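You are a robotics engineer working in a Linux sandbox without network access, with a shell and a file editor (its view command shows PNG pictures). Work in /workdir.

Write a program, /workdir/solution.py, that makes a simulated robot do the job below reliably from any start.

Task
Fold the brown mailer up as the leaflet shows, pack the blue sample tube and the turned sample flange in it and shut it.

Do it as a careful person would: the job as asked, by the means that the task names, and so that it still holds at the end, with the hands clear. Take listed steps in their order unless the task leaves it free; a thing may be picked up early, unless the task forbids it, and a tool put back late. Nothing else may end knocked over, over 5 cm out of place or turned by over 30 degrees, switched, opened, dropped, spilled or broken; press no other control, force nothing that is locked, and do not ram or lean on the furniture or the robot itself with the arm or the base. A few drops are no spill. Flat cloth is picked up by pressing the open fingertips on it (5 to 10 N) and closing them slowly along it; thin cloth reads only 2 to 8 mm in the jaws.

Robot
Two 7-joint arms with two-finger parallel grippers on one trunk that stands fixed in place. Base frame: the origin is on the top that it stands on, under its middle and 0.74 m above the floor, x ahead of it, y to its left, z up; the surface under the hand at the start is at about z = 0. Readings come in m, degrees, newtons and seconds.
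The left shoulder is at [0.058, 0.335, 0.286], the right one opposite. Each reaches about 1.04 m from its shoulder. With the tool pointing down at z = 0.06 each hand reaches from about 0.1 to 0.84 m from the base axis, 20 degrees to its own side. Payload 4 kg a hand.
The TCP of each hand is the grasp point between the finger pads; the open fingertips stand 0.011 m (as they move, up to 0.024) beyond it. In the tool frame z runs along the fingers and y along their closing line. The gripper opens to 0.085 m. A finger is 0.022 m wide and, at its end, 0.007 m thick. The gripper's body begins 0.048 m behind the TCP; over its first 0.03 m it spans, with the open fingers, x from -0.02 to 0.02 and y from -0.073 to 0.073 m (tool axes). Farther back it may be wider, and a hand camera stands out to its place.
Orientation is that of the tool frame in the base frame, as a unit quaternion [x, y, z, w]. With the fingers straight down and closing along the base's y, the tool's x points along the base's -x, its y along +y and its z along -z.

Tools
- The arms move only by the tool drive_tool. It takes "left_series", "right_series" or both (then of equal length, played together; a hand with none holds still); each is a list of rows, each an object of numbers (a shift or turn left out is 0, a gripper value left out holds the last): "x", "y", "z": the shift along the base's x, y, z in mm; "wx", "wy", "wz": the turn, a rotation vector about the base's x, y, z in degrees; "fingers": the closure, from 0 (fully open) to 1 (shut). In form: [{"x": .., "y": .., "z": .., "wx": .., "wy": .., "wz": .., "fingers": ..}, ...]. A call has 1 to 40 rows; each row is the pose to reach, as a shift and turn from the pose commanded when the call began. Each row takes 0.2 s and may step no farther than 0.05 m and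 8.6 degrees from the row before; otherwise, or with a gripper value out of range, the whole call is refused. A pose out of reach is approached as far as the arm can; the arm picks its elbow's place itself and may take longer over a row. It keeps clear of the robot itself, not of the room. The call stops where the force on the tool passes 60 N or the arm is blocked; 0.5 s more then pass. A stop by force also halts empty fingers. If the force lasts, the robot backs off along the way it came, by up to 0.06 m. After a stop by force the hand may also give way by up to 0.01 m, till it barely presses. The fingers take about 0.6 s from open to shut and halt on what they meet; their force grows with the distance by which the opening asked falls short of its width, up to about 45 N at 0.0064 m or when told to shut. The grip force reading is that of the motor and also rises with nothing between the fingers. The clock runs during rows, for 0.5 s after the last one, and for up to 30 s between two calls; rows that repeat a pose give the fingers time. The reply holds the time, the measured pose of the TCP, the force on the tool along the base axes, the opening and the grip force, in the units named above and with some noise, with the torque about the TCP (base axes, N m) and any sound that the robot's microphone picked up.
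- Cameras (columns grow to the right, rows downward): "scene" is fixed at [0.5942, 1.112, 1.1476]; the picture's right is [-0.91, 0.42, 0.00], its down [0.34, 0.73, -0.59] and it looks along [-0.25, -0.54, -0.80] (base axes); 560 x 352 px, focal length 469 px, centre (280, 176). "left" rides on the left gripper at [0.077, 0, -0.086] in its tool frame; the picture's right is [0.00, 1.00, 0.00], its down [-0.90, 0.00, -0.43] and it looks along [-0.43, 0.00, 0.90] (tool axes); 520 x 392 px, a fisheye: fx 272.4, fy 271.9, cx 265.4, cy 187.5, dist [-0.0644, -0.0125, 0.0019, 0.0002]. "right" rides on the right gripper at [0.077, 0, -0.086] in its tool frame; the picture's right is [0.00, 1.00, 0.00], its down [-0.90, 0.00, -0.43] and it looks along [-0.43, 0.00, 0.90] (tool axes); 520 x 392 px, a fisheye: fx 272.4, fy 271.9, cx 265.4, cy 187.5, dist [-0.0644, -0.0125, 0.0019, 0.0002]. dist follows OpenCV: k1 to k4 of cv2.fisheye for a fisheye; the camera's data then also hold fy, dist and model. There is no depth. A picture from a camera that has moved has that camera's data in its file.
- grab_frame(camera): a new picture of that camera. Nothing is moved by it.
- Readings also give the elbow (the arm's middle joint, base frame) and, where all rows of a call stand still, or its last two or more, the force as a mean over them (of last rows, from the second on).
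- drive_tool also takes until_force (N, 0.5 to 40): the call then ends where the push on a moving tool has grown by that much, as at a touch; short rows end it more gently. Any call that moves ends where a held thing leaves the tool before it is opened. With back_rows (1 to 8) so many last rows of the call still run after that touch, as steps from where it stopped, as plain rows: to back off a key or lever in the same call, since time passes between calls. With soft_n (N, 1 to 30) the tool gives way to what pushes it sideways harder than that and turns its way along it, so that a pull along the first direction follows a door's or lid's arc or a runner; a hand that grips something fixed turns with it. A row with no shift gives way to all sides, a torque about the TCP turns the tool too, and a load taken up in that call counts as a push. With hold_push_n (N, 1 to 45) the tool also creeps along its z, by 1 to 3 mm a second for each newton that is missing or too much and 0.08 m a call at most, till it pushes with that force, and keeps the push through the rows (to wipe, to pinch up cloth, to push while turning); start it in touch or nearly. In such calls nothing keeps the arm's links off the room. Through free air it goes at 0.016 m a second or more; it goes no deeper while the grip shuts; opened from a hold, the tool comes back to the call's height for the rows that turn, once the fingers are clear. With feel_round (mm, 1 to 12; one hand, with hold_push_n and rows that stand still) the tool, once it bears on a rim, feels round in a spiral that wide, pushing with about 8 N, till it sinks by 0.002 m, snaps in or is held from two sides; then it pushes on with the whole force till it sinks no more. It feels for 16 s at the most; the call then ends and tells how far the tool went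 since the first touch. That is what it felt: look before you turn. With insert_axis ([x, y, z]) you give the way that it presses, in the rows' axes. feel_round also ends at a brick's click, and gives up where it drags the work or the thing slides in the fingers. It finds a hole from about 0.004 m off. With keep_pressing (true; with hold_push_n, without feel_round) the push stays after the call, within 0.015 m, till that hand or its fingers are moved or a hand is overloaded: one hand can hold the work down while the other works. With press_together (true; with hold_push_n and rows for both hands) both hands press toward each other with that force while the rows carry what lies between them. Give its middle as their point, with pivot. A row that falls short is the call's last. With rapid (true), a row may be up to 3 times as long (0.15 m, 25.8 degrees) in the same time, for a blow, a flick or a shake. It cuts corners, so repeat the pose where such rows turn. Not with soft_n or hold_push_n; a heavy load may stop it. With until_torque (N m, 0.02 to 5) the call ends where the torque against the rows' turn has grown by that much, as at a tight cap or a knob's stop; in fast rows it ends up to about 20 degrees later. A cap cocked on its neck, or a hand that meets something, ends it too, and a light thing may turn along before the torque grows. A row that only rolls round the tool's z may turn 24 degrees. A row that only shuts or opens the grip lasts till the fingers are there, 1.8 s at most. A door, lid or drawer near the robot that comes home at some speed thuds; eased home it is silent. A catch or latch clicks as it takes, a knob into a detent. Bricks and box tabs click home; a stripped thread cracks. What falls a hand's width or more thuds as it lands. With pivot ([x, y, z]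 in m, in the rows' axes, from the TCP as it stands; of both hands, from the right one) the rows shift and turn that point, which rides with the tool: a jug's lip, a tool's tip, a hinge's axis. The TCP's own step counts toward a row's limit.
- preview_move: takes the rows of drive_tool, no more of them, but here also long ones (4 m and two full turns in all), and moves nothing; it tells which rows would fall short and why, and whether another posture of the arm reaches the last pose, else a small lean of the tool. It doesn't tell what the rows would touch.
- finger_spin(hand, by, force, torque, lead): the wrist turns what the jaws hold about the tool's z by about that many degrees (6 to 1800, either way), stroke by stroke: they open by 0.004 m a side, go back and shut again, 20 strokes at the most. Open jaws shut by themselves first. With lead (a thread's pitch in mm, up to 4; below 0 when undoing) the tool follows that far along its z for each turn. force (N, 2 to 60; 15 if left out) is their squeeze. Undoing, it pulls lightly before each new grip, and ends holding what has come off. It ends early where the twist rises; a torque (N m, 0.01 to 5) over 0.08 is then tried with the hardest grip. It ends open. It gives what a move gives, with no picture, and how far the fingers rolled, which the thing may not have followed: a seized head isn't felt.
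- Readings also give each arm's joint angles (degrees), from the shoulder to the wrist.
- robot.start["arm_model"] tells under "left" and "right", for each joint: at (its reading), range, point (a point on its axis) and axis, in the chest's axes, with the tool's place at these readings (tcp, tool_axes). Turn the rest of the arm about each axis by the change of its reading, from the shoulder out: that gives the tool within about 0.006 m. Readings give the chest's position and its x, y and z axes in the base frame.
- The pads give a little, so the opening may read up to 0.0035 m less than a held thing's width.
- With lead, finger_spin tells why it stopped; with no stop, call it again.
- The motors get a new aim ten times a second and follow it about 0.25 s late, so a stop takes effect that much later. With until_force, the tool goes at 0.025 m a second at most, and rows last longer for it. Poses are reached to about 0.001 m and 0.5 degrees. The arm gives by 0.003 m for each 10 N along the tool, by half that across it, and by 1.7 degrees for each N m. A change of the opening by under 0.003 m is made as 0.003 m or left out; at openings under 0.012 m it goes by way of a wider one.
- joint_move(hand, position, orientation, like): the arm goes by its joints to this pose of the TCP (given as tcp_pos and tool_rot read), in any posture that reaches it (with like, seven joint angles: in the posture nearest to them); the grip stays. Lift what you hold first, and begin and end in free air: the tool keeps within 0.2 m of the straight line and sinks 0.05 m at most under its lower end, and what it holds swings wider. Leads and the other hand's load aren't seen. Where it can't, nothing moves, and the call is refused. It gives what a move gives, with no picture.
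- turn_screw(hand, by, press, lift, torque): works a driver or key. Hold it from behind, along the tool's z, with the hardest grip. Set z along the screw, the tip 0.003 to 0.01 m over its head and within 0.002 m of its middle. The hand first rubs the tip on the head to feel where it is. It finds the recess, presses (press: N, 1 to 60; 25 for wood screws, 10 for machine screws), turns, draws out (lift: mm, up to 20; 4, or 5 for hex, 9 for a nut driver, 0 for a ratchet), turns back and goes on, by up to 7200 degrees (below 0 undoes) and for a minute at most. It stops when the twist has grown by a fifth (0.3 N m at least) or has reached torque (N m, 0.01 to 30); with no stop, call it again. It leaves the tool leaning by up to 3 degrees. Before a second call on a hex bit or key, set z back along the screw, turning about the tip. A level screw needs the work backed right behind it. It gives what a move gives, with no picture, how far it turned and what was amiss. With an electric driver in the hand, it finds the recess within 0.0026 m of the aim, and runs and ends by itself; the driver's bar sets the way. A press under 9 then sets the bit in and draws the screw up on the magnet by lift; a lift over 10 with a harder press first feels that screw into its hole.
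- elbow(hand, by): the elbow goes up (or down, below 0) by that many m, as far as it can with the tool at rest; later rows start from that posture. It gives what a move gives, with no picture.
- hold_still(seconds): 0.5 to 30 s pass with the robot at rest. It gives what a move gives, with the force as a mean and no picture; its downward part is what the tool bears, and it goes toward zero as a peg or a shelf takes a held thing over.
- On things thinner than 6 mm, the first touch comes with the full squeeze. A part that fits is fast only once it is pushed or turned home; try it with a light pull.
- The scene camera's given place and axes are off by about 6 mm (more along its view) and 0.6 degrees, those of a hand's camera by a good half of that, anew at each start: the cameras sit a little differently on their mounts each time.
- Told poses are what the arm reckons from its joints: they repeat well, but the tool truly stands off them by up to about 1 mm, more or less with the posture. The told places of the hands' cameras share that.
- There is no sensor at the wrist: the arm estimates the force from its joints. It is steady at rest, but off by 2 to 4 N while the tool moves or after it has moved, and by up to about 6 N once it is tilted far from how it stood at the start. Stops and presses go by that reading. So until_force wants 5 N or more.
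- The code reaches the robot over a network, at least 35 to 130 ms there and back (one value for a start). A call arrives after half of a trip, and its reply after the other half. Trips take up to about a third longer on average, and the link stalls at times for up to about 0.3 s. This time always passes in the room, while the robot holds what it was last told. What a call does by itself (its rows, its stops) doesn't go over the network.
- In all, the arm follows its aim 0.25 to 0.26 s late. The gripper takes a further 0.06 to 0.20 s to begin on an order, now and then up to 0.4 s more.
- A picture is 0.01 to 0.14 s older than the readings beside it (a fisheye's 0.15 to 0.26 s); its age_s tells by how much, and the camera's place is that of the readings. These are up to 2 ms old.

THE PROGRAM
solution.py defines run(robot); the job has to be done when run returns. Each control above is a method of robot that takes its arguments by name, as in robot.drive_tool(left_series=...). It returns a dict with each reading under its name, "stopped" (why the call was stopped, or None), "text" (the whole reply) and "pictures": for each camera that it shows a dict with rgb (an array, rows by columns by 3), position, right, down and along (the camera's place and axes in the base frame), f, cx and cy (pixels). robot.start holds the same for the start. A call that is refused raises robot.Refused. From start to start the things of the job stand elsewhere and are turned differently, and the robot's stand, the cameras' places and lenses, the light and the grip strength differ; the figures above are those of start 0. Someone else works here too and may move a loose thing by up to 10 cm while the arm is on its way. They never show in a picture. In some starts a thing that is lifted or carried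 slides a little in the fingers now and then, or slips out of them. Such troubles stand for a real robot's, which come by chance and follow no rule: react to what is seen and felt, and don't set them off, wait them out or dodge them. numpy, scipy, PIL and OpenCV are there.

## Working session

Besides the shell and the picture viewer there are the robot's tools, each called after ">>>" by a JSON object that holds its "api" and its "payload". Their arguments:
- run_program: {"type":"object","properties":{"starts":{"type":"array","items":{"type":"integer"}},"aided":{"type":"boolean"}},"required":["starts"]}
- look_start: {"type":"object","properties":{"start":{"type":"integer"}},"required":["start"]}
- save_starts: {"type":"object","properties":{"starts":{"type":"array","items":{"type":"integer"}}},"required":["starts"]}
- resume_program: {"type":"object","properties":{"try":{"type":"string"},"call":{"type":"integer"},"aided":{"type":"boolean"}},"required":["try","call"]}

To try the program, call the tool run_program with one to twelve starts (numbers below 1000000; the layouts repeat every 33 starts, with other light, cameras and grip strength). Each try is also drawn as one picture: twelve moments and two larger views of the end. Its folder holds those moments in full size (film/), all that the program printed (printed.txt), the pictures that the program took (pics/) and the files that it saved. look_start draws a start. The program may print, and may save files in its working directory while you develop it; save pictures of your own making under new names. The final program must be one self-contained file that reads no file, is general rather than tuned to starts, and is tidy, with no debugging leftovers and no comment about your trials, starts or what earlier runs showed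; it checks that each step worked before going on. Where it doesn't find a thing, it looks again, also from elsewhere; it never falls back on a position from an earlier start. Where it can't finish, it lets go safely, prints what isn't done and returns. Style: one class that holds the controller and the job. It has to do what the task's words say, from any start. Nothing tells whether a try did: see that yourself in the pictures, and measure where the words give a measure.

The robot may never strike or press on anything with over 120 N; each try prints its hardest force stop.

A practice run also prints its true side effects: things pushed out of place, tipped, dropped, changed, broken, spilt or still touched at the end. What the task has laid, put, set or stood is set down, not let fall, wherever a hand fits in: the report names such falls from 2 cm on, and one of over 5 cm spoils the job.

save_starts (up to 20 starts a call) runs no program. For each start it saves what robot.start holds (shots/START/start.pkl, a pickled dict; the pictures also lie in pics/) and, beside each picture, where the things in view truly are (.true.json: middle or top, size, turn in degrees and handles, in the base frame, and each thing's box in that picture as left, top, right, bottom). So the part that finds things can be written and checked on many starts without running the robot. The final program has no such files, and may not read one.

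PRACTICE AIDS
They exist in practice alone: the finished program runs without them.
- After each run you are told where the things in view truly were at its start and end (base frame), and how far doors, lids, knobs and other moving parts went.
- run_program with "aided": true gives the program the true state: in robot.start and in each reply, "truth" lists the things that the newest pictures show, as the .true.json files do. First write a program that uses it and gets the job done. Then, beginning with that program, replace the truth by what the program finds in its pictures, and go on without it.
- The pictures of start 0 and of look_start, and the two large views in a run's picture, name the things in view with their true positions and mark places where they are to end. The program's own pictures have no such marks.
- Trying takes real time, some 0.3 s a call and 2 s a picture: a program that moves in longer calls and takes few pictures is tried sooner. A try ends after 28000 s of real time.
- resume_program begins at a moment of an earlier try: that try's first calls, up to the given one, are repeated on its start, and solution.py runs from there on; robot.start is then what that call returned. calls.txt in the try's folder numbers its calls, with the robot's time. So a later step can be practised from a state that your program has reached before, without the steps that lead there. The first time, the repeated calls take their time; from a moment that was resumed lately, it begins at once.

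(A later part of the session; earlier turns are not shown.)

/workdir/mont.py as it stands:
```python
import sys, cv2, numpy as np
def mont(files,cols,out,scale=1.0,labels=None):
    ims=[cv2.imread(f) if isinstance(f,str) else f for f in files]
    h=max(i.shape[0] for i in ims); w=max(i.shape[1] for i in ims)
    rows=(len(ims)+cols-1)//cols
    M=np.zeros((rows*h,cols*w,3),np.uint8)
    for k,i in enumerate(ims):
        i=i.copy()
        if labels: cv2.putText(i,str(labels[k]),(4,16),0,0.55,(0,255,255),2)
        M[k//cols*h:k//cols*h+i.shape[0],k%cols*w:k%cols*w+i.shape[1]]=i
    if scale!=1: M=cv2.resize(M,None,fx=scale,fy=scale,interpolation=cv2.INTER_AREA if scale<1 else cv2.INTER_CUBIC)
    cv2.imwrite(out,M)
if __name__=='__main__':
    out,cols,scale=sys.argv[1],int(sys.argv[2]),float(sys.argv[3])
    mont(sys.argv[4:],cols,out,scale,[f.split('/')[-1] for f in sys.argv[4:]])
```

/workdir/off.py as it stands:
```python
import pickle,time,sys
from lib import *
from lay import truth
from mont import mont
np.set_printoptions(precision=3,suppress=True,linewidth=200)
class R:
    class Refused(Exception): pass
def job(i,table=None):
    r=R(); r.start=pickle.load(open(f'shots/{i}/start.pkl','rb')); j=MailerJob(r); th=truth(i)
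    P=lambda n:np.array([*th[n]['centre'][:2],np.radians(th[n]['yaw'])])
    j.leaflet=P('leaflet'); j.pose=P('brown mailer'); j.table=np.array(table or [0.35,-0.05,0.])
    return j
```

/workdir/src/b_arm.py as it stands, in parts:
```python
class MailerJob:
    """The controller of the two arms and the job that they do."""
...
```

>>> {"api": "run_program", "payload": {"starts": [0,2,5,9,13,24,25,30], "aided": true}}

```text
start 0: the program ran to its end; ended at 50 s after 27 calls; force stops 0; side effects: none; picture: runs/049_start0/film.png
truly, at the start (base frame, m): brown mailer middle [0.229, 0.439, 0.002], turned -116.0 degrees; blue sample tube middle [0.597, 0.599, 0.01], turned 11.0 degrees; brown mailer inside top [0.232, 0.437, 0.003], turned -116.0 degrees; turned sample flange middle [0.094, 0.117, 0.009], turned 5.0 degrees; leaflet middle [0.466, 0.038, 0.133], turned -142.0 degrees; brown mailer left inner wall middle [0.32, 0.622, 0.002], turned to 0.0 degrees (shut 90.0, open 0.0); brown mailer left back ear middle [0.365, 0.512, 0.002], turned to 0.0 degrees (shut 90.0, open 0.0); brown mailer left wall top middle [0.304, 0.591, 0.002], turned to 0.0 degrees (shut 90.0, open 0.0); brown mailer left lid wing middle [0.441, 0.462, 0.002], turned to 0.0 degrees (shut 90.0, open 0.0); brown mailer left outer wall middle [0.289, 0.56, 0.002], turned to -0.0 degrees (shut 90.0, open 0.0); brown mailer right lid wing middle [0.338, 0.255, 0.002], turned to 0.0 degrees (shut 90.0, open 0.0); brown mailer left front ear middle [0.205, 0.592, 0.002], turned to -0.0 degrees (shut 90.0, open 0.0); brown mailer right back ear middle [0.252, 0.286, 0.002], turned to 0.0 degrees (shut 90.0, open 0.0); brown mailer back wall middle [0.31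, 0.398, 0.002], turned to -0.0 degrees (shut 90.0, open 0.0); brown mailer tuck flap middle [0.466, 0.321, 0.002], turned to -0.0 degrees (shut 90.0, open 0.0); brown mailer lid middle [0.389, 0.359, 0.002], turned to -0.0 degrees (shut 90.0, open 0.0)
truly, at the end (base frame, m): brown mailer middle [0.229, 0.439, 0.002], turned -116.0 degrees; blue sample tube middle [0.597, 0.599, 0.01], turned 11.0 degrees; brown mailer inside top [0.232, 0.437, 0.003], turned -116.0 degrees; turned sample flange middle [0.094, 0.117, 0.009], turned 5.0 degrees; brown mailer lid middle [0.389, 0.359, 0.002], turned to -0.0 degrees (shut 90.0, open 0.0); brown mailer back wall middle [0.31, 0.398, 0.002], turned to -0.0 degrees (shut 90.0, open 0.0); brown mailer right lid wing middle [0.338, 0.255, 0.002], turned to 0.0 degrees (shut 90.0, open 0.0); brown mailer right back ear middle [0.252, 0.286, 0.002], turned to 0.0 degrees (shut 90.0, open 0.0); brown mailer tuck flap middle [0.466, 0.321, 0.002], turned to -0.0 degrees (shut 90.0, open 0.0); brown mailer left lid wing middle [0.441, 0.462, 0.002], turned to 0.0 degrees (shut 90.0, open 0.0); brown mailer left back ear middle [0.365, 0.512, 0.002], turned to 0.0 degrees (shut 90.0, open 0.0); brown mailer right outer wall middle [0.169, 0.318, 0.002], turned to -0.0 degrees (shut 90.0, open 0.0); brown mailer right wall top middle [0.153, 0.287, 0.002], turned to 0.0 degrees (shut 90.0, open 0.0); brown mailer left outer wall middle [0.289, 0.56, 0.002], turned to -0.0 degrees (shut 90.0, open 0.0); brown mailer right inner wall middle [0.138, 0.256, 0.002], turned to 0.0 degrees (shut 90.0, open 0.0); brown mailer front wall middle [0.148, 0.479, 0.002], turned to 0.0 degrees (shut 90.0, open 0.0)
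truly, parts that move: brown mailer left inner wall turns from 90 (shut) to 0 (open) degrees: 0 at the start, 0 to 0 on the way, 0 at the end; brown mailer left back ear turns from 90 (shut) to 0 (open) degrees: 0 at the start, 0 to 0 on the way, 0 at the end; brown mailer left wall top turns from 90 (shut) to 0 (open) degrees: 0 at the start, 0 to 0 on the way, 0 at the end; brown mailer left lid wing turns from 90 (shut) to 0 (open) degrees: 0 at the start, 0 to 0 on the way, 0 at the end; brown mailer left outer wall turns from 90 (shut) to 0 (open) degrees: -0 at the start, -0 to -0 on the way, -0 at the end; brown mailer right lid wing turns from 90 (shut) to 0 (open) degrees: 0 at the start, 0 to 0 on the way, 0 at the end; brown mailer left front ear turns from 90 (shut) to 0 (open) degrees: -0 at the start, -0 to -0 on the way, -0 at the end; brown mailer right back ear turns from 90 (shut) to 0 (open) degrees: 0 at the start, 0 to 0 on the way, 0 at the end
8 views 18.7 table [ 0.397  0.238 -0.775] leaf -3,1,0 blank 15,-14,1 0.71
49.3 98.06710410118103 05:41:01

start 2: the program ran to its end; ended at 55 s after 26 calls; force stops 0; side effects: none; picture: runs/049_start2/film.png
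truly, at the start (base frame, m): brown mailer middle [0.199, 0.087, 0.002], turned 173.0 degrees; blue sample tube middle [0.227, 0.312, 0.01], turned 176.0 degrees; brown mailer inside top [0.198, 0.083, 0.003], turned 173.0 degrees; turned sample flange middle [0.067, -0.211, 0.009], turned -105.0 degrees; brown mailer left wall top middle [0.368, 0.068, 0.002], turned to 0.0 degrees (shut 90.0, open 0.0); brown mailer left inner wall middle [0.402, 0.064, 0.002], turned to 0.0 degrees (shut 90.0, open 0.0); brown mailer left outer wall middle [0.333, 0.072, 0.002], turned to -0.0 degrees (shut 90.0, open 0.0); leaflet middle [0.585, 0.046, 0.133], turned -90.0 degrees; brown mailer left back ear middle [0.314, -0.016, 0.002], turned to 0.0 degrees (shut 90.0, open 0.0); brown mailer left front ear middle [0.334, 0.162, 0.002], turned to -0.0 degrees (shut 90.0, open 0.0); brown mailer left lid wing middle [0.293, -0.105, 0.002], turned to 0.0 degrees (shut 90.0, open 0.0); tape measure middle [0.54, 0.61, 0.033], turned -120.0 degrees; brown mailer back wall middle [0.188, -0.003, 0.002], turned to -0.0 degrees (shut 90.0, open 0.0); brown mailer front wall middle [0.209, 0.177, 0.002], turned to 0.0 degrees (shut 90.0, open 0.0); brown mailer lid middle [0.178, -0.091, 0.002], turned to -0.0 degrees (shut 90.0, open 0.0); brown mailer tuck flap middle [0.168, -0.176, 0.002], turned to -0.0 degrees (shut 90.0, open 0.0)
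truly, at the end (base frame, m): brown mailer middle [0.199, 0.087, 0.002], turned 173.0 degrees; blue sample tube middle [0.227, 0.312, 0.01], turned 176.0 degrees; brown mailer inside top [0.198, 0.083, 0.003], turned 173.0 degrees; turned sample flange middle [0.067, -0.211, 0.009], turned -105.0 degrees; brown mailer left lid wing middle [0.293, -0.105, 0.002], turned to 0.0 degrees (shut 90.0, open 0.0); brown mailer left back ear middle [0.314, -0.016, 0.002], turned to 0.0 degrees (shut 90.0, open 0.0); brown mailer lid middle [0.178, -0.091, 0.002], turned to -0.0 degrees (shut 90.0, open 0.0); brown mailer back wall middle [0.188, -0.003, 0.002], turned to -0.0 degrees (shut 90.0, open 0.0); brown mailer left wall top middle [0.368, 0.068, 0.002], turned to 0.0 degrees (shut 90.0, open 0.0); brown mailer left outer wall middle [0.333, 0.072, 0.002], turned to -0.0 degrees (shut 90.0, open 0.0); brown mailer tuck flap middle [0.168, -0.176, 0.002], turned to -0.0 degrees (shut 90.0, open 0.0); brown mailer left inner wall middle [0.402, 0.064, 0.002], turned to 0.0 degrees (shut 90.0, open 0.0); leaflet middle [0.585, 0.046, 0.133], turned -90.0 degrees; brown mailer left front ear middle [0.334, 0.162, 0.002], turned to -0.0 degrees (shut 90.0, open 0.0); brown mailer right lid wing middle [0.064, -0.078, 0.002], turned to 0.0 degrees (shut 90.0, open 0.0); brown mailer right back ear middle [0.063, 0.013, 0.002], turned to 0.0 degrees (shut 90.0, open 0.0)
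truly, parts that move: brown mailer left wall top turns from 90 (shut) to 0 (open) degrees: 0 at the start, 0 to 0 on the way, 0 at the end; brown mailer left inner wall turns from 90 (shut) to 0 (open) degrees: 0 at the start, 0 to 0 on the way, 0 at the end; brown mailer left outer wall turns from 90 (shut) to 0 (open) degrees: -0 at the start, -0 to -0 on the way, -0 at the end; brown mailer left back ear turns from 90 (shut) to 0 (open) degrees: 0 at the start, 0 to 0 on the way, 0 at the end; brown mailer left front ear turns from 90 (shut) to 0 (open) degrees: -0 at the start, -0 to -0 on the way, -0 at the end; brown mailer left lid wing turns from 90 (shut) to 0 (open) degrees: 0 at the start, 0 to 0 on the way, 0 at the end; brown mailer back wall turns from 90 (shut) to 0 (open) degrees: -0 at the start, -0 to -0 on the way, -0 at the end; brown mailer front wall turns from 90 (shut) to 0 (open) degrees: 0 at the start, 0 to 0 on the way, 0 at the end
7 views 18.2 table [ 0.361  0.043 -0.003] leaf 4,-14,0 blank 14,1,-1 0.78
54.9 99.02600407600403 05:41:04

start 5: the program ran to its end; ended at 47 s after 25 calls; force stops 0; side effects: none; picture: runs/049_start5/film.png
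truly, at the start (base frame, m): brown mailer middle [0.262, 0.394, 0.002], turned -149.0 degrees; blue sample tube middle [0.412, 0.588, 0.01], turned 168.0 degrees; brown mailer inside top [0.264, 0.391, 0.003], turned -149.0 degrees; turned sample flange middle [0.043, 0.151, 0.009], turned -16.0 degrees; leaflet middle [0.455, 0.012, 0.133], turned -144.0 degrees; brown mailer left inner wall middle [0.436, 0.501, 0.002], turned to 0.0 degrees (shut 90.0, open 0.0); brown mailer left front ear middle [0.323, 0.536, 0.002], turned to -0.0 degrees (shut 90.0, open 0.0); brown mailer left wall top middle [0.407, 0.483, 0.002], turned to 0.0 degrees (shut 90.0, open 0.0); brown mailer left outer wall middle [0.377, 0.465, 0.002], turned to -0.0 degrees (shut 90.0, open 0.0); brown mailer tuck flap middle [0.4, 0.168, 0.002], turned to -0.0 degrees (shut 90.0, open 0.0); brown mailer right lid wing middle [0.258, 0.18, 0.002], turned to 0.0 degrees (shut 90.0, open 0.0); brown mailer lid middle [0.356, 0.241, 0.002], turned to -0.0 degrees (shut 90.0, open 0.0); brown mailer left back ear middle [0.416, 0.384, 0.002], turned to 0.0 degrees (shut 90.0, open 0.0); brown mailer front wall middle [0.215, 0.471, 0.002], turned to 0.0 degrees (shut 90.0, open 0.0); brown mailer right back ear middle [0.201, 0.252, 0.002], turned to 0.0 degrees (shut 90.0, open 0.0); brown mailer left lid wing middle [0.454, 0.301, 0.002], turned to 0.0 degrees (shut 90.0, open 0.0)
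truly, at the end (base frame, m): brown mailer middle [0.262, 0.394, 0.002], turned -149.0 degrees; blue sample tube middle [0.412, 0.588, 0.01], turned 168.0 degrees; brown mailer inside top [0.264, 0.391, 0.003], turned -149.0 degrees; brown mailer back wall middle [0.309, 0.317, 0.002], turned to -0.0 degrees (shut 90.0, open 0.0); brown mailer right back ear middle [0.201, 0.252, 0.002], turned to 0.0 degrees (shut 90.0, open 0.0); brown mailer lid middle [0.356, 0.241, 0.002], turned to -0.0 degrees (shut 90.0, open 0.0); brown mailer right lid wing middle [0.258, 0.18, 0.002], turned to 0.0 degrees (shut 90.0, open 0.0); brown mailer right outer wall middle [0.147, 0.324, 0.002], turned to -0.0 degrees (shut 90.0, open 0.0); brown mailer tuck flap middle [0.4, 0.168, 0.002], turned to -0.0 degrees (shut 90.0, open 0.0); brown mailer right wall top middle [0.117, 0.306, 0.002], turned to 0.0 degrees (shut 90.0, open 0.0); brown mailer left lid wing middle [0.454, 0.301, 0.002], turned to 0.0 degrees (shut 90.0, open 0.0); brown mailer left back ear middle [0.416, 0.384, 0.002], turned to 0.0 degrees (shut 90.0, open 0.0); brown mailer right inner wall middle [0.088, 0.288, 0.002], turned to 0.0 degrees (shut 90.0, open 0.0); brown mailer front wall middle [0.215, 0.471, 0.002], turned to 0.0 degrees (shut 90.0, open 0.0); brown mailer right front ear middle [0.108, 0.404, 0.002], turned to -0.0 degrees (shut 90.0, open 0.0); brown mailer left outer wall middle [0.377, 0.465, 0.002], turned to -0.0 degrees (shut 90.0, open 0.0)
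truly, parts that move: brown mailer left inner wall turns from 90 (shut) to 0 (open) degrees: 0 at the start, 0 to 0 on the way, 0 at the end; brown mailer left front ear turns from 90 (shut) to 0 (open) degrees: -0 at the start, -0 to -0 on the way, -0 at the end; brown mailer left wall top turns from 90 (shut) to 0 (open) degrees: 0 at the start, 0 to 0 on the way, 0 at the end; brown mailer left outer wall turns from 90 (shut) to 0 (open) degrees: -0 at the start, -0 to -0 on the way, -0 at the end; brown mailer tuck flap turns from 90 (shut) to 0 (open) degrees: -0 at the start, -0 to -0 on the way, -0 at the end; brown mailer right lid wing turns from 90 (shut) to 0 (open) degrees: 0 at the start, 0 to 0 on the way, 0 at the end; brown mailer lid turns from 90 (shut) to 0 (open) degrees: -0 at the start, -0 to -0 on the way, -0 at the end; brown mailer left back ear turns from 90 (shut) to 0 (open) degrees: 0 at the start, 0 to 0 on the way, 0 at the end
7 views 11.4 table [ 0.369  0.148 -0.773] leaf 16,13,0 blank 13,2,-2 0.75
46.9 96.22345781326294 05:40:14

start 9: the program ran to its end; ended at 53 s after 29 calls; force stops 0; side effects: none; picture: runs/049_start9/film.png
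truly, at the start (base frame, m): brown mailer middle [0.264, 0.391, 0.002], turned -161.0 degrees; blue sample tube middle [0.615, 0.447, 0.01], turned -124.0 degrees; brown mailer inside top [0.266, 0.387, 0.003], turned -161.0 degrees; turned sample flange middle [0.08, 0.128, 0.009], turned -170.0 degrees; leaflet middle [0.474, 0.02, 0.133], turned -149.0 degrees; brown mailer left wall top middle [0.425, 0.447, 0.002], turned to 0.0 degrees (shut 90.0, open 0.0); brown mailer left inner wall middle [0.457, 0.458, 0.002], turned to 0.0 degrees (shut 90.0, open 0.0); brown mailer left front ear middle [0.355, 0.517, 0.002], turned to -0.0 degrees (shut 90.0, open 0.0); brown mailer left outer wall middle [0.392, 0.435, 0.002], turned to -0.0 degrees (shut 90.0, open 0.0); brown mailer tuck flap middle [0.351, 0.141, 0.002], turned to -0.0 degrees (shut 90.0, open 0.0); brown mailer left back ear middle [0.413, 0.348, 0.002], turned to 0.0 degrees (shut 90.0, open 0.0); brown mailer front wall middle [0.235, 0.476, 0.002], turned to 0.0 degrees (shut 90.0, open 0.0); brown mailer lid middle [0.323, 0.222, 0.002], turned to -0.0 degrees (shut 90.0, open 0.0); brown mailer right lid wing middle [0.214, 0.183, 0.002], turned to 0.0 degrees (shut 90.0, open 0.0); brown mailer left lid wing middle [0.432, 0.259, 0.002], turned to 0.0 degrees (shut 90.0, open 0.0); brown mailer back wall middle [0.294, 0.305, 0.002], turned to -0.0 degrees (shut 90.0, open 0.0)
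truly, at the end (base frame, m): brown mailer middle [0.264, 0.391, 0.002], turned -161.0 degrees; blue sample tube middle [0.615, 0.447, 0.01], turned -124.0 degrees; brown mailer inside top [0.266, 0.387, 0.003], turned -161.0 degrees; turned sample flange middle [0.08, 0.128, 0.009], turned -170.0 degrees; brown mailer lid middle [0.323, 0.222, 0.002], turned to -0.0 degrees (shut 90.0, open 0.0); brown mailer left lid wing middle [0.432, 0.259, 0.002], turned to 0.0 degrees (shut 90.0, open 0.0); brown mailer back wall middle [0.294, 0.305, 0.002], turned to -0.0 degrees (shut 90.0, open 0.0); brown mailer left back ear middle [0.413, 0.348, 0.002], turned to 0.0 degrees (shut 90.0, open 0.0); brown mailer tuck flap middle [0.351, 0.141, 0.002], turned to -0.0 degrees (shut 90.0, open 0.0); brown mailer right lid wing middle [0.214, 0.183, 0.002], turned to 0.0 degrees (shut 90.0, open 0.0); brown mailer left outer wall middle [0.392, 0.435, 0.002], turned to -0.0 degrees (shut 90.0, open 0.0); leaflet middle [0.474, 0.02, 0.133], turned -149.0 degrees; brown mailer right front ear middle [0.116, 0.434, 0.002], turned to -0.0 degrees (shut 90.0, open 0.0); brown mailer right back ear middle [0.174, 0.266, 0.002], turned to 0.0 degrees (shut 90.0, open 0.0); brown mailer front wall middle [0.235, 0.476, 0.002], turned to 0.0 degrees (shut 90.0, open 0.0); brown mailer left wall top middle [0.425, 0.447, 0.002], turned to 0.0 degrees (shut 90.0, open 0.0)
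truly, parts that move: brown mailer left wall top turns from 90 (shut) to 0 (open) degrees: 0 at the start, 0 to 0 on the way, 0 at the end; brown mailer left inner wall turns from 90 (shut) to 0 (open) degrees: 0 at the start, 0 to 0 on the way, 0 at the end; brown mailer left front ear turns from 90 (shut) to 0 (open) degrees: -0 at the start, -0 to -0 on the way, -0 at the end; brown mailer left outer wall turns from 90 (shut) to 0 (open) degrees: -0 at the start, -0 to -0 on the way, -0 at the end; brown mailer tuck flap turns from 90 (shut) to 0 (open) degrees: -0 at the start, -0 to -0 on the way, -0 at the end; brown mailer left back ear turns from 90 (shut) to 0 (open) degrees: 0 at the start, 0 to 0 on the way, 0 at the end; brown mailer front wall turns from 90 (shut) to 0 (open) degrees: 0 at the start, 0 to 0 on the way, 0 at the end; brown mailer lid turns from 90 (shut) to 0 (open) degrees: -0 at the start, -0 to -0 on the way, -0 at the end
8 views 14.4 table [ 0.43   0.199 -0.791] leaf -1,-4,0 blank 3,0,0 0.77
53.1 106.55253314971924 05:40:25

start 13: the program ran to its end; ended at 46 s after 25 calls; force stops 0; side effects: none; picture: runs/049_start13/film.png
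truly, at the start (base frame, m): brown mailer middle [0.119, 0.164, 0.002], turned 21.0 degrees; blue sample tube middle [0.281, 0.425, 0.01], turned 76.0 degrees; brown mailer inside top [0.118, 0.168, 0.003], turned 21.0 degrees; turned sample flange middle [0.003, -0.095, 0.009], turned 21.0 degrees; tape measure middle [0.49, 0.76, 0.033], turned -120.0 degrees; brown mailer right front ear middle [0.269, 0.125, 0.002], turned to -0.0 degrees (shut 90.0, open 0.0); leaflet middle [0.528, 0.255, 0.133], turned -91.0 degrees; brown mailer right inner wall middle [0.31, 0.236, 0.002], turned to 0.0 degrees (shut 90.0, open 0.0); brown mailer right wall top middle [0.278, 0.224, 0.002], turned to 0.0 degrees (shut 90.0, open 0.0); brown mailer right outer wall middle [0.246, 0.212, 0.002], turned to -0.0 degrees (shut 90.0, open 0.0); brown mailer front wall middle [0.151, 0.079, 0.002], turned to 0.0 degrees (shut 90.0, open 0.0); brown mailer right back ear middle [0.206, 0.292, 0.002], turned to 0.0 degrees (shut 90.0, open 0.0); brown mailer right lid wing middle [0.164, 0.373, 0.002], turned to 0.0 degrees (shut 90.0, open 0.0)
truly, at the end (base frame, m): brown mailer middle [0.119, 0.164, 0.002], turned 21.0 degrees; blue sample tube middle [0.281, 0.425, 0.01], turned 76.0 degrees; brown mailer inside top [0.118, 0.168, 0.003], turned 21.0 degrees; turned sample flange middle [0.003, -0.095, 0.009], turned 21.0 degrees; brown mailer back wall middle [0.087, 0.249, 0.002], turned to -0.0 degrees (shut 90.0, open 0.0); brown mailer right back ear middle [0.206, 0.292, 0.002], turned to 0.0 degrees (shut 90.0, open 0.0); brown mailer right outer wall middle [0.246, 0.212, 0.002], turned to -0.0 degrees (shut 90.0, open 0.0); brown mailer right wall top middle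 [0.278, 0.224, 0.002], turned to 0.0 degrees (shut 90.0, open 0.0); brown mailer front wall middle [0.151, 0.079, 0.002], turned to 0.0 degrees (shut 90.0, open 0.0); brown mailer lid middle [0.056, 0.332, 0.002], turned to -0.0 degrees (shut 90.0, open 0.0); brown mailer right front ear middle [0.269, 0.125, 0.002], turned to -0.0 degrees (shut 90.0, open 0.0); brown mailer right lid wing middle [0.164, 0.373, 0.002], turned to 0.0 degrees (shut 90.0, open 0.0); brown mailer right inner wall middle [0.31, 0.236, 0.002], turned to 0.0 degrees (shut 90.0, open 0.0); brown mailer left back ear middle [-0.03, 0.203, 0.002], turned to 0.0 degrees (shut 90.0, open 0.0); brown mailer left outer wall middle [-0.007, 0.116, 0.002], turned to -0.0 degrees (shut 90.0, open 0.0); brown mailer left front ear middle [0.033, 0.036, 0.002], turned to -0.0 degrees (shut 90.0, open 0.0)
truly, parts that move: brown mailer right front ear turns from 90 (shut) to 0 (open) degrees: -0 at the start, -0 to -0 on the way, -0 at the end; brown mailer right inner wall turns from 90 (shut) to 0 (open) degrees: 0 at the start, 0 to 0 on the way, 0 at the end; brown mailer right wall top turns from 90 (shut) to 0 (open) degrees: 0 at the start, 0 to 0 on the way, 0 at the end; brown mailer right outer wall turns from 90 (shut) to 0 (open) degrees: -0 at the start, -0 to -0 on the way, -0 at the end; brown mailer front wall turns from 90 (shut) to 0 (open) degrees: 0 at the start, 0 to 0 on the way, 0 at the end; brown mailer right back ear turns from 90 (shut) to 0 (open) degrees: 0 at the start, 0 to 0 on the way, 0 at the end; brown mailer right lid wing turns from 90 (shut) to 0 (open) degrees: 0 at the start, 0 to 0 on the way, 0 at the end; brown mailer back wall turns from 90 (shut) to 0 (open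) degrees: -0 at the start, -0 to -0 on the way, -0 at the end
7 views 12.3 table [ 0.292  0.198 -0.006] leaf -4,-6,-2 blank -4,-10,0 0.76
45.9 101.43315052986145 05:40:16

start 24: the program ran to its end; ended at 79 s after 35 calls; force stops 0; side effects: none; picture: runs/049_start24/film.png
truly, at the start (base frame, m): brown mailer middle [0.206, 0.044, 0.002], turned -23.0 degrees; blue sample tube middle [0.201, 0.552, 0.01], turned -134.0 degrees; brown mailer inside top [0.208, 0.048, 0.003], turned -23.0 degrees; turned sample flange middle [0.063, -0.167, 0.009], turned 69.0 degrees; brown mailer right back ear middle [0.357, 0.076, 0.002], turned to 0.0 degrees (shut 90.0, open 0.0); leaflet middle [0.569, 0.15, 0.133], turned -90.0 degrees; brown mailer right outer wall middle [0.33, -0.009, 0.002], turned to -0.0 degrees (shut 90.0, open 0.0); brown mailer right wall top middle [0.362, -0.023, 0.002], turned to 0.0 degrees (shut 90.0, open 0.0); brown mailer right inner wall middle [0.394, -0.037, 0.002], turned to 0.0 degrees (shut 90.0, open 0.0); brown mailer right lid wing middle [0.383, 0.164, 0.002], turned to 0.0 degrees (shut 90.0, open 0.0); brown mailer back wall middle [0.242, 0.127, 0.002], turned to -0.0 degrees (shut 90.0, open 0.0); brown mailer right front ear middle [0.287, -0.088, 0.002], turned to -0.0 degrees (shut 90.0, open 0.0); brown mailer lid middle [0.277, 0.209, 0.002], turned to -0.0 degrees (shut 90.0, open 0.0); brown mailer front wall middle [0.17, -0.039, 0.002], turned to 0.0 degrees (shut 90.0, open 0.0); brown mailer tuck flap middle [0.311, 0.287, 0.002], turned to -0.0 degrees (shut 90.0, open 0.0); brown mailer left back ear middle [0.125, 0.176, 0.002], turned to 0.0 degrees (shut 90.0, open 0.0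)
truly, at the end (base frame, m): brown mailer middle [0.206, 0.044, 0.002], turned -23.0 degrees; blue sample tube middle [0.201, 0.552, 0.01], turned -134.0 degrees; brown mailer inside top [0.208, 0.048, 0.003], turned -23.0 degrees; turned sample flange middle [0.063, -0.167, 0.009], turned 69.0 degrees; brown mailer back wall middle [0.242, 0.127, 0.002], turned to -0.0 degrees (shut 90.0, open 0.0); brown mailer front wall middle [0.17, -0.039, 0.002], turned to 0.0 degrees (shut 90.0, open 0.0); brown mailer right outer wall middle [0.33, -0.009, 0.002], turned to -0.0 degrees (shut 90.0, open 0.0); brown mailer right back ear middle [0.357, 0.076, 0.002], turned to 0.0 degrees (shut 90.0, open 0.0); brown mailer right front ear middle [0.287, -0.088, 0.002], turned to -0.0 degrees (shut 90.0, open 0.0); brown mailer right wall top middle [0.362, -0.023, 0.002], turned to 0.0 degrees (shut 90.0, open 0.0); brown mailer left outer wall middle [0.082, 0.097, 0.002], turned to -0.0 degrees (shut 90.0, open 0.0); brown mailer left back ear middle [0.125, 0.176, 0.002], turned to 0.0 degrees (shut 90.0, open 0.0); brown mailer lid middle [0.277, 0.209, 0.002], turned to -0.0 degrees (shut 90.0, open 0.0); brown mailer left front ear middle [0.055, 0.012, 0.002], turned to -0.0 degrees (shut 90.0, open 0.0); brown mailer right inner wall middle [0.394, -0.037, 0.002], turned to 0.0 degrees (shut 90.0, open 0.0); brown mailer left wall top middle [0.05, 0.111, 0.002], turned to 0.0 degrees (shut 90.0, open 0.0)
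truly, parts that move: brown mailer right back ear turns from 90 (shut) to 0 (open) degrees: 0 at the start, 0 to 0 on the way, 0 at the end; brown mailer right outer wall turns from 90 (shut) to 0 (open) degrees: -0 at the start, -0 to -0 on the way, -0 at the end; brown mailer right wall top turns from 90 (shut) to 0 (open) degrees: 0 at the start, 0 to 0 on the way, 0 at the end; brown mailer right inner wall turns from 90 (shut) to 0 (open) degrees: 0 at the start, 0 to 0 on the way, 0 at the end; brown mailer right lid wing turns from 90 (shut) to 0 (open) degrees: 0 at the start, 0 to 0 on the way, 0 at the end; brown mailer back wall turns from 90 (shut) to 0 (open) degrees: -0 at the start, -0 to -0 on the way, -0 at the end; brown mailer right front ear turns from 90 (shut) to 0 (open) degrees: -0 at the start, -0 to -0 on the way, -0 at the end; brown mailer lid turns from 90 (shut) to 0 (open) degrees: -0 at the start, -0 to -0 on the way, -0 at the end
8 views 29.1 table [ 0.35   0.16  -0.002] leaf -2,-14,0 blank -3,-2,-1 0.81
79.1 124.6894907951355 05:41:24

start 25: the program ran to its end; ended at 50 s after 28 calls; force stops 0; side effects: none; picture: runs/049_start25/film.png
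truly, at the start (base frame, m): brown mailer middle [0.287, 0.407, 0.002], turned -25.0 degrees; blue sample tube middle [0.438, 0.726, 0.01], turned 119.0 degrees; brown mailer inside top [0.289, 0.411, 0.003], turned -25.0 degrees; turned sample flange middle [0.022, 0.238, 0.009], turned 49.0 degrees; leaflet middle [0.52, 0.047, 0.133], turned -135.0 degrees; brown mailer left lid wing middle [0.258, 0.619, 0.002], turned to 0.0 degrees (shut 90.0, open 0.0); brown mailer right front ear middle [0.364, 0.273, 0.002], turned to -0.0 degrees (shut 90.0, open 0.0); brown mailer tuck flap middle [0.398, 0.648, 0.002], turned to -0.0 degrees (shut 90.0, open 0.0); brown mailer left back ear middle [0.21, 0.541, 0.002], turned to 0.0 degrees (shut 90.0, open 0.0); brown mailer right inner wall middle [0.473, 0.322, 0.002], turned to 0.0 degrees (shut 90.0, open 0.0); brown mailer right wall top middle [0.441, 0.336, 0.002], turned to 0.0 degrees (shut 90.0, open 0.0); brown mailer lid middle [0.362, 0.57, 0.002], turned to -0.0 degrees (shut 90.0, open 0.0); brown mailer front wall middle [0.249, 0.325, 0.002], turned to 0.0 degrees (shut 90.0, open 0.0); brown mailer right outer wall middle [0.41, 0.351, 0.002], turned to -0.0 degrees (shut 90.0, open 0.0); brown mailer left inner wall middle [0.102, 0.493, 0.002], turned to -0.0 degrees (shut 90.0, open 0.0); brown mailer left wall top middle [0.133, 0.478, 0.002], turned to -0.0 degrees (shut 90.0, open 0.0)
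truly, at the end (base frame, m): brown mailer middle [0.287, 0.407, 0.002], turned -25.0 degrees; blue sample tube middle [0.438, 0.726, 0.01], turned 119.0 degrees; brown mailer inside top [0.289, 0.411, 0.003], turned -25.0 degrees; turned sample flange middle [0.022, 0.238, 0.009], turned 49.0 degrees; brown mailer lid middle [0.362, 0.57, 0.002], turned to -0.0 degrees (shut 90.0, open 0.0); brown mailer left lid wing middle [0.258, 0.619, 0.002], turned to 0.0 degrees (shut 90.0, open 0.0); brown mailer tuck flap middle [0.398, 0.648, 0.002], turned to -0.0 degrees (shut 90.0, open 0.0); brown mailer back wall middle [0.325, 0.489, 0.002], turned to -0.0 degrees (shut 90.0, open 0.0); brown mailer front wall middle [0.249, 0.325, 0.002], turned to 0.0 degrees (shut 90.0, open 0.0); brown mailer left back ear middle [0.21, 0.541, 0.002], turned to 0.0 degrees (shut 90.0, open 0.0); brown mailer right outer wall middle [0.41, 0.351, 0.002], turned to -0.0 degrees (shut 90.0, open 0.0); brown mailer right front ear middle [0.364, 0.273, 0.002], turned to -0.0 degrees (shut 90.0, open 0.0); brown mailer right wall top middle [0.441, 0.336, 0.002], turned to 0.0 degrees (shut 90.0, open 0.0); brown mailer right back ear middle [0.439, 0.435, 0.002], turned to 0.0 degrees (shut 90.0, open 0.0); brown mailer right lid wing middle [0.467, 0.522, 0.002], turned to 0.0 degrees (shut 90.0, open 0.0); brown mailer right inner wall middle [0.473, 0.322, 0.002], turned to 0.0 degrees (shut 90.0, open 0.0)
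truly, parts that move: brown mailer left lid wing turns from 90 (shut) to 0 (open) degrees: 0 at the start, 0 to 0 on the way, 0 at the end; brown mailer right front ear turns from 90 (shut) to 0 (open) degrees: -0 at the start, -0 to -0 on the way, -0 at the end; brown mailer tuck flap turns from 90 (shut) to 0 (open) degrees: -0 at the start, -0 to -0 on the way, -0 at the end; brown mailer left back ear turns from 90 (shut) to 0 (open) degrees: 0 at the start, 0 to 0 on the way, 0 at the end; brown mailer right inner wall turns from 90 (shut) to 0 (open) degrees: 0 at the start, 0 to 0 on the way, 0 at the end; brown mailer right wall top turns from 90 (shut) to 0 (open) degrees: 0 at the start, 0 to 0 on the way, 0 at the end; brown mailer lid turns from 90 (shut) to 0 (open) degrees: -0 at the start, -0 to -0 on the way, -0 at the end; brown mailer front wall turns from 90 (shut) to 0 (open) degrees: 0 at the start, 0 to 0 on the way, 0 at the end
7 views 16.3 table [ 0.389  0.245 -0.788] leaf 2,4,0 blank 2,5,1 0.80
50.1 96.43840146064758 05:40:59

start 30: the program crashed; ended at 12 s after 8 calls; force stops 0; side effects: none; picture: runs/049_start30/film.png
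truly, at the start (base frame, m): brown mailer middle [0.287, 0.421, 0.002], turned -114.0 degrees; blue sample tube middle [0.527, 0.529, 0.01], turned -3.0 degrees; brown mailer inside top [0.291, 0.42, 0.003], turned -114.0 degrees; turned sample flange middle [0.148, 0.098, 0.009], turned 146.0 degrees; brown mailer left inner wall middle [0.369, 0.609, 0.002], turned to 0.0 degrees (shut 90.0, open 0.0); brown mailer left wall top middle [0.355, 0.577, 0.002], turned to 0.0 degrees (shut 90.0, open 0.0); brown mailer left back ear middle [0.419, 0.502, 0.002], turned to 0.0 degrees (shut 90.0, open 0.0); brown mailer left outer wall middle [0.341, 0.545, 0.002], turned to -0.0 degrees (shut 90.0, open 0.0); brown mailer left lid wing middle [0.498, 0.455, 0.002], turned to 0.0 degrees (shut 90.0, open 0.0); brown mailer left front ear middle [0.256, 0.573, 0.002], turned to -0.0 degrees (shut 90.0, open 0.0); brown mailer back wall middle [0.37, 0.385, 0.002], turned to -0.0 degrees (shut 90.0, open 0.0); brown mailer right lid wing middle [0.406, 0.244, 0.002], turned to 0.0 degrees (shut 90.0, open 0.0); brown mailer lid middle [0.452, 0.35, 0.002], turned to -0.0 degrees (shut 90.0, open 0.0); leaflet middle [0.634, 0.189, 0.133], turned -138.0 degrees; brown mailer front wall middle [0.204, 0.457, 0.002], turned to 0.0 degrees (shut 90.0, open 0.0); brown mailer right back ear middle [0.319, 0.27, 0.002], turned to 0.0 degrees (shut 90.0, open 0.0)
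truly, at the end (base frame, m): brown mailer middle [0.287, 0.421, 0.002], turned -114.0 degrees; blue sample tube middle [0.527, 0.529, 0.01], turned -3.0 degrees; brown mailer inside top [0.291, 0.42, 0.003], turned -114.0 degrees; turned sample flange middle [0.148, 0.098, 0.009], turned 146.0 degrees; tape measure middle [0.919, 0.509, 0.033], turned -165.0 degrees; leaflet middle [0.634, 0.189, 0.133], turned -138.0 degrees; brown mailer tuck flap middle [0.53, 0.316, 0.002], turned to -0.0 degrees (shut 90.0, open 0.0); brown mailer left lid wing middle [0.498, 0.455, 0.002], turned to 0.0 degrees (shut 90.0, open 0.0)
truly, parts that move: brown mailer left inner wall turns from 90 (shut) to 0 (open) degrees: 0 at the start, 0 to 0 on the way, 0 at the end; brown mailer left wall top turns from 90 (shut) to 0 (open) degrees: 0 at the start, 0 to 0 on the way, 0 at the end; brown mailer left back ear turns from 90 (shut) to 0 (open) degrees: 0 at the start, 0 to 0 on the way, 0 at the end; brown mailer left outer wall turns from 90 (shut) to 0 (open) degrees: -0 at the start, -0 to -0 on the way, -0 at the end; brown mailer left lid wing turns from 90 (shut) to 0 (open) degrees: 0 at the start, 0 to 0 on the way, 0 at the end; brown mailer left front ear turns from 90 (shut) to 0 (open) degrees: -0 at the start, -0 to -0 on the way, -0 at the end; brown mailer back wall turns from 90 (shut) to 0 (open) degrees: -0 at the start, -0 to -0 on the way, -0 at the end; brown mailer right lid wing turns from 90 (shut) to 0 (open) degrees: 0 at the start, 0 to 0 on the way, 0 at the end
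Traceback (most recent call last):
  File "solution.py", line 1736, in run
    V=j.survey_table(); j.pose,sc=j.find_mailer(V)
  File "solution.py", line 1616, in survey_table
    views.append(self.look(unseen))
                 ~~~~~~~~~^^^^^^^^
  File "solution.py", line 1524, in look
    raise Failed("no camera can be brought to where it is needed")
<run_path>.Failed: no camera can be brought to where it is needed
```

```bash
cd /workdir; ls runs | tail -8
```

```text
049_start0
049_start13
049_start2
049_start24
049_start25
049_start30
049_start5
049_start9
```

```bash
cd /workdir && cat > rec.py <<'EOF'
from off import *
import glob,json
TAB=json.load(open('tables.json'))
class Rec:
    def __init__(s,folder):
        s.folder=folder; s.i=int(folder.split('start')[1].strip('/'))%33
        r=R(); r.start=pickle.load(open(f'shots/{s.i}/start.pkl','rb')); s.j=MailerJob(r)
        s.recs=[pickle.load(open(f,'rb')) for f in sorted(glob.glob(folder+'/view*.pkl'))]
        s.j.table=np.array(TAB[str(s.i)])
    def view(s,k):
        r=s.recs[k]; j=s.j; j.reading=r['reading']; j.gap=r['gap']
        v=j.view(r['camera'],{**r['picture'],'rgb':cv2.imdecode(r['picture']['rgb'],1)}); v['rec']=r; return v
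    def views(s,tag=None): return [s.view(k) for k,r in enumerate(s.recs) if tag is None or r['tag']==tag]
def tpose(th,n): t=th[n]; return np.array([*t['centre'][:2],np.radians(t['yaw'])])
SHORT={'front wall':'front','back wall':'back','lid':'lid','tuck flap':'tuck','left front ear':'front ear-','right front ear':'front ear+','left back ear':'back ear-','right back ear':'back ear+','left outer wall':'outer-','left wall top':'top-','left inner wall':'inner-','right outer wall':'outer+','right wall top':'top+','right inner wall':'inner+','left lid wing':'wing-','right lid wing':'wing+'}
def tshape(th): return {v:th['brown mailer '+k]['now'] for k,v in SHORT.items() if 'brown mailer '+k in th}
def bgr(v): return np.ascontiguousarray(v['rgb'][...,::-1])
EOF
python - <<'EOF'
from rec import *
r=Rec('runs/049_start9'); V=r.views()
ims=[]
for v in V[3:]:
    im=bgr(v); im[v['seen']<0.5]=im[v['seen']<0.5]*0.6+np.array([0,0,60]); ims.append(im)
mont(ims,4,'v/m.png',0.75,[v['camera']+' '+v['rec']['tag'] for v in V[3:]])
EOF
cat runs/049_start30/log.txt | grep -v '^    \[' | cut -c1-220
```

```text
1 drive_tool t3.0 [('left_series', 3)] stop=None
    left [0.4377, 0.612, 0.3302] [0.0, 1.0, 0.001, 0.001] q[-24.1, 22.4, 19.9, 75.0, -7.5, 83.7, -136.5] F[0.2, -0.3, -0.2] op0.0851 ff0.1
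2 drive_tool t3.7 [('right_series', 1)] stop=None
    right [0.3697, 0.071, 0.3293] [0.0, 1.0, 0.001, 0.001] q[53.4, 27.1, 2.2, 66.7, -1.0, 86.1, 128.6] F[1.9, 2.7, -0.8] op0.0851 ff0.0
3 drive_tool t6.1 [('right_series', 9)] stop=None
    right [0.1333, -0.1084, 0.357] [0.288, 0.909, -0.091, -0.286] q[43.8, 4.6, 2.7, 102.9, -22.6, 99.5, 105.4] F[3.7, 3.0, 0.2] op0.0851 ff0.1
5 drive_tool t8.2 [('left_series', 7)] stop=None
    left [0.3909, 0.8758, 0.3391] [0.003, 0.954, -0.001, 0.299] q[-67.4, 37.3, 14.7, 58.2, -43.6, 80.6, -95.4] F[0.3, -0.4, 0.5] op0.0851 ff0.0
7 drive_tool t11.9 [('left_series', 15)] stop=None
    left [0.7725, 0.4169, 0.3422] [0.288, 0.909, 0.092, 0.286] q[-1.1, 33.3, 15.6, 65.0, -19.8, 49.2, -124.7] F[0.7, 0.0, -0.4] op0.0851 ff0.1
```

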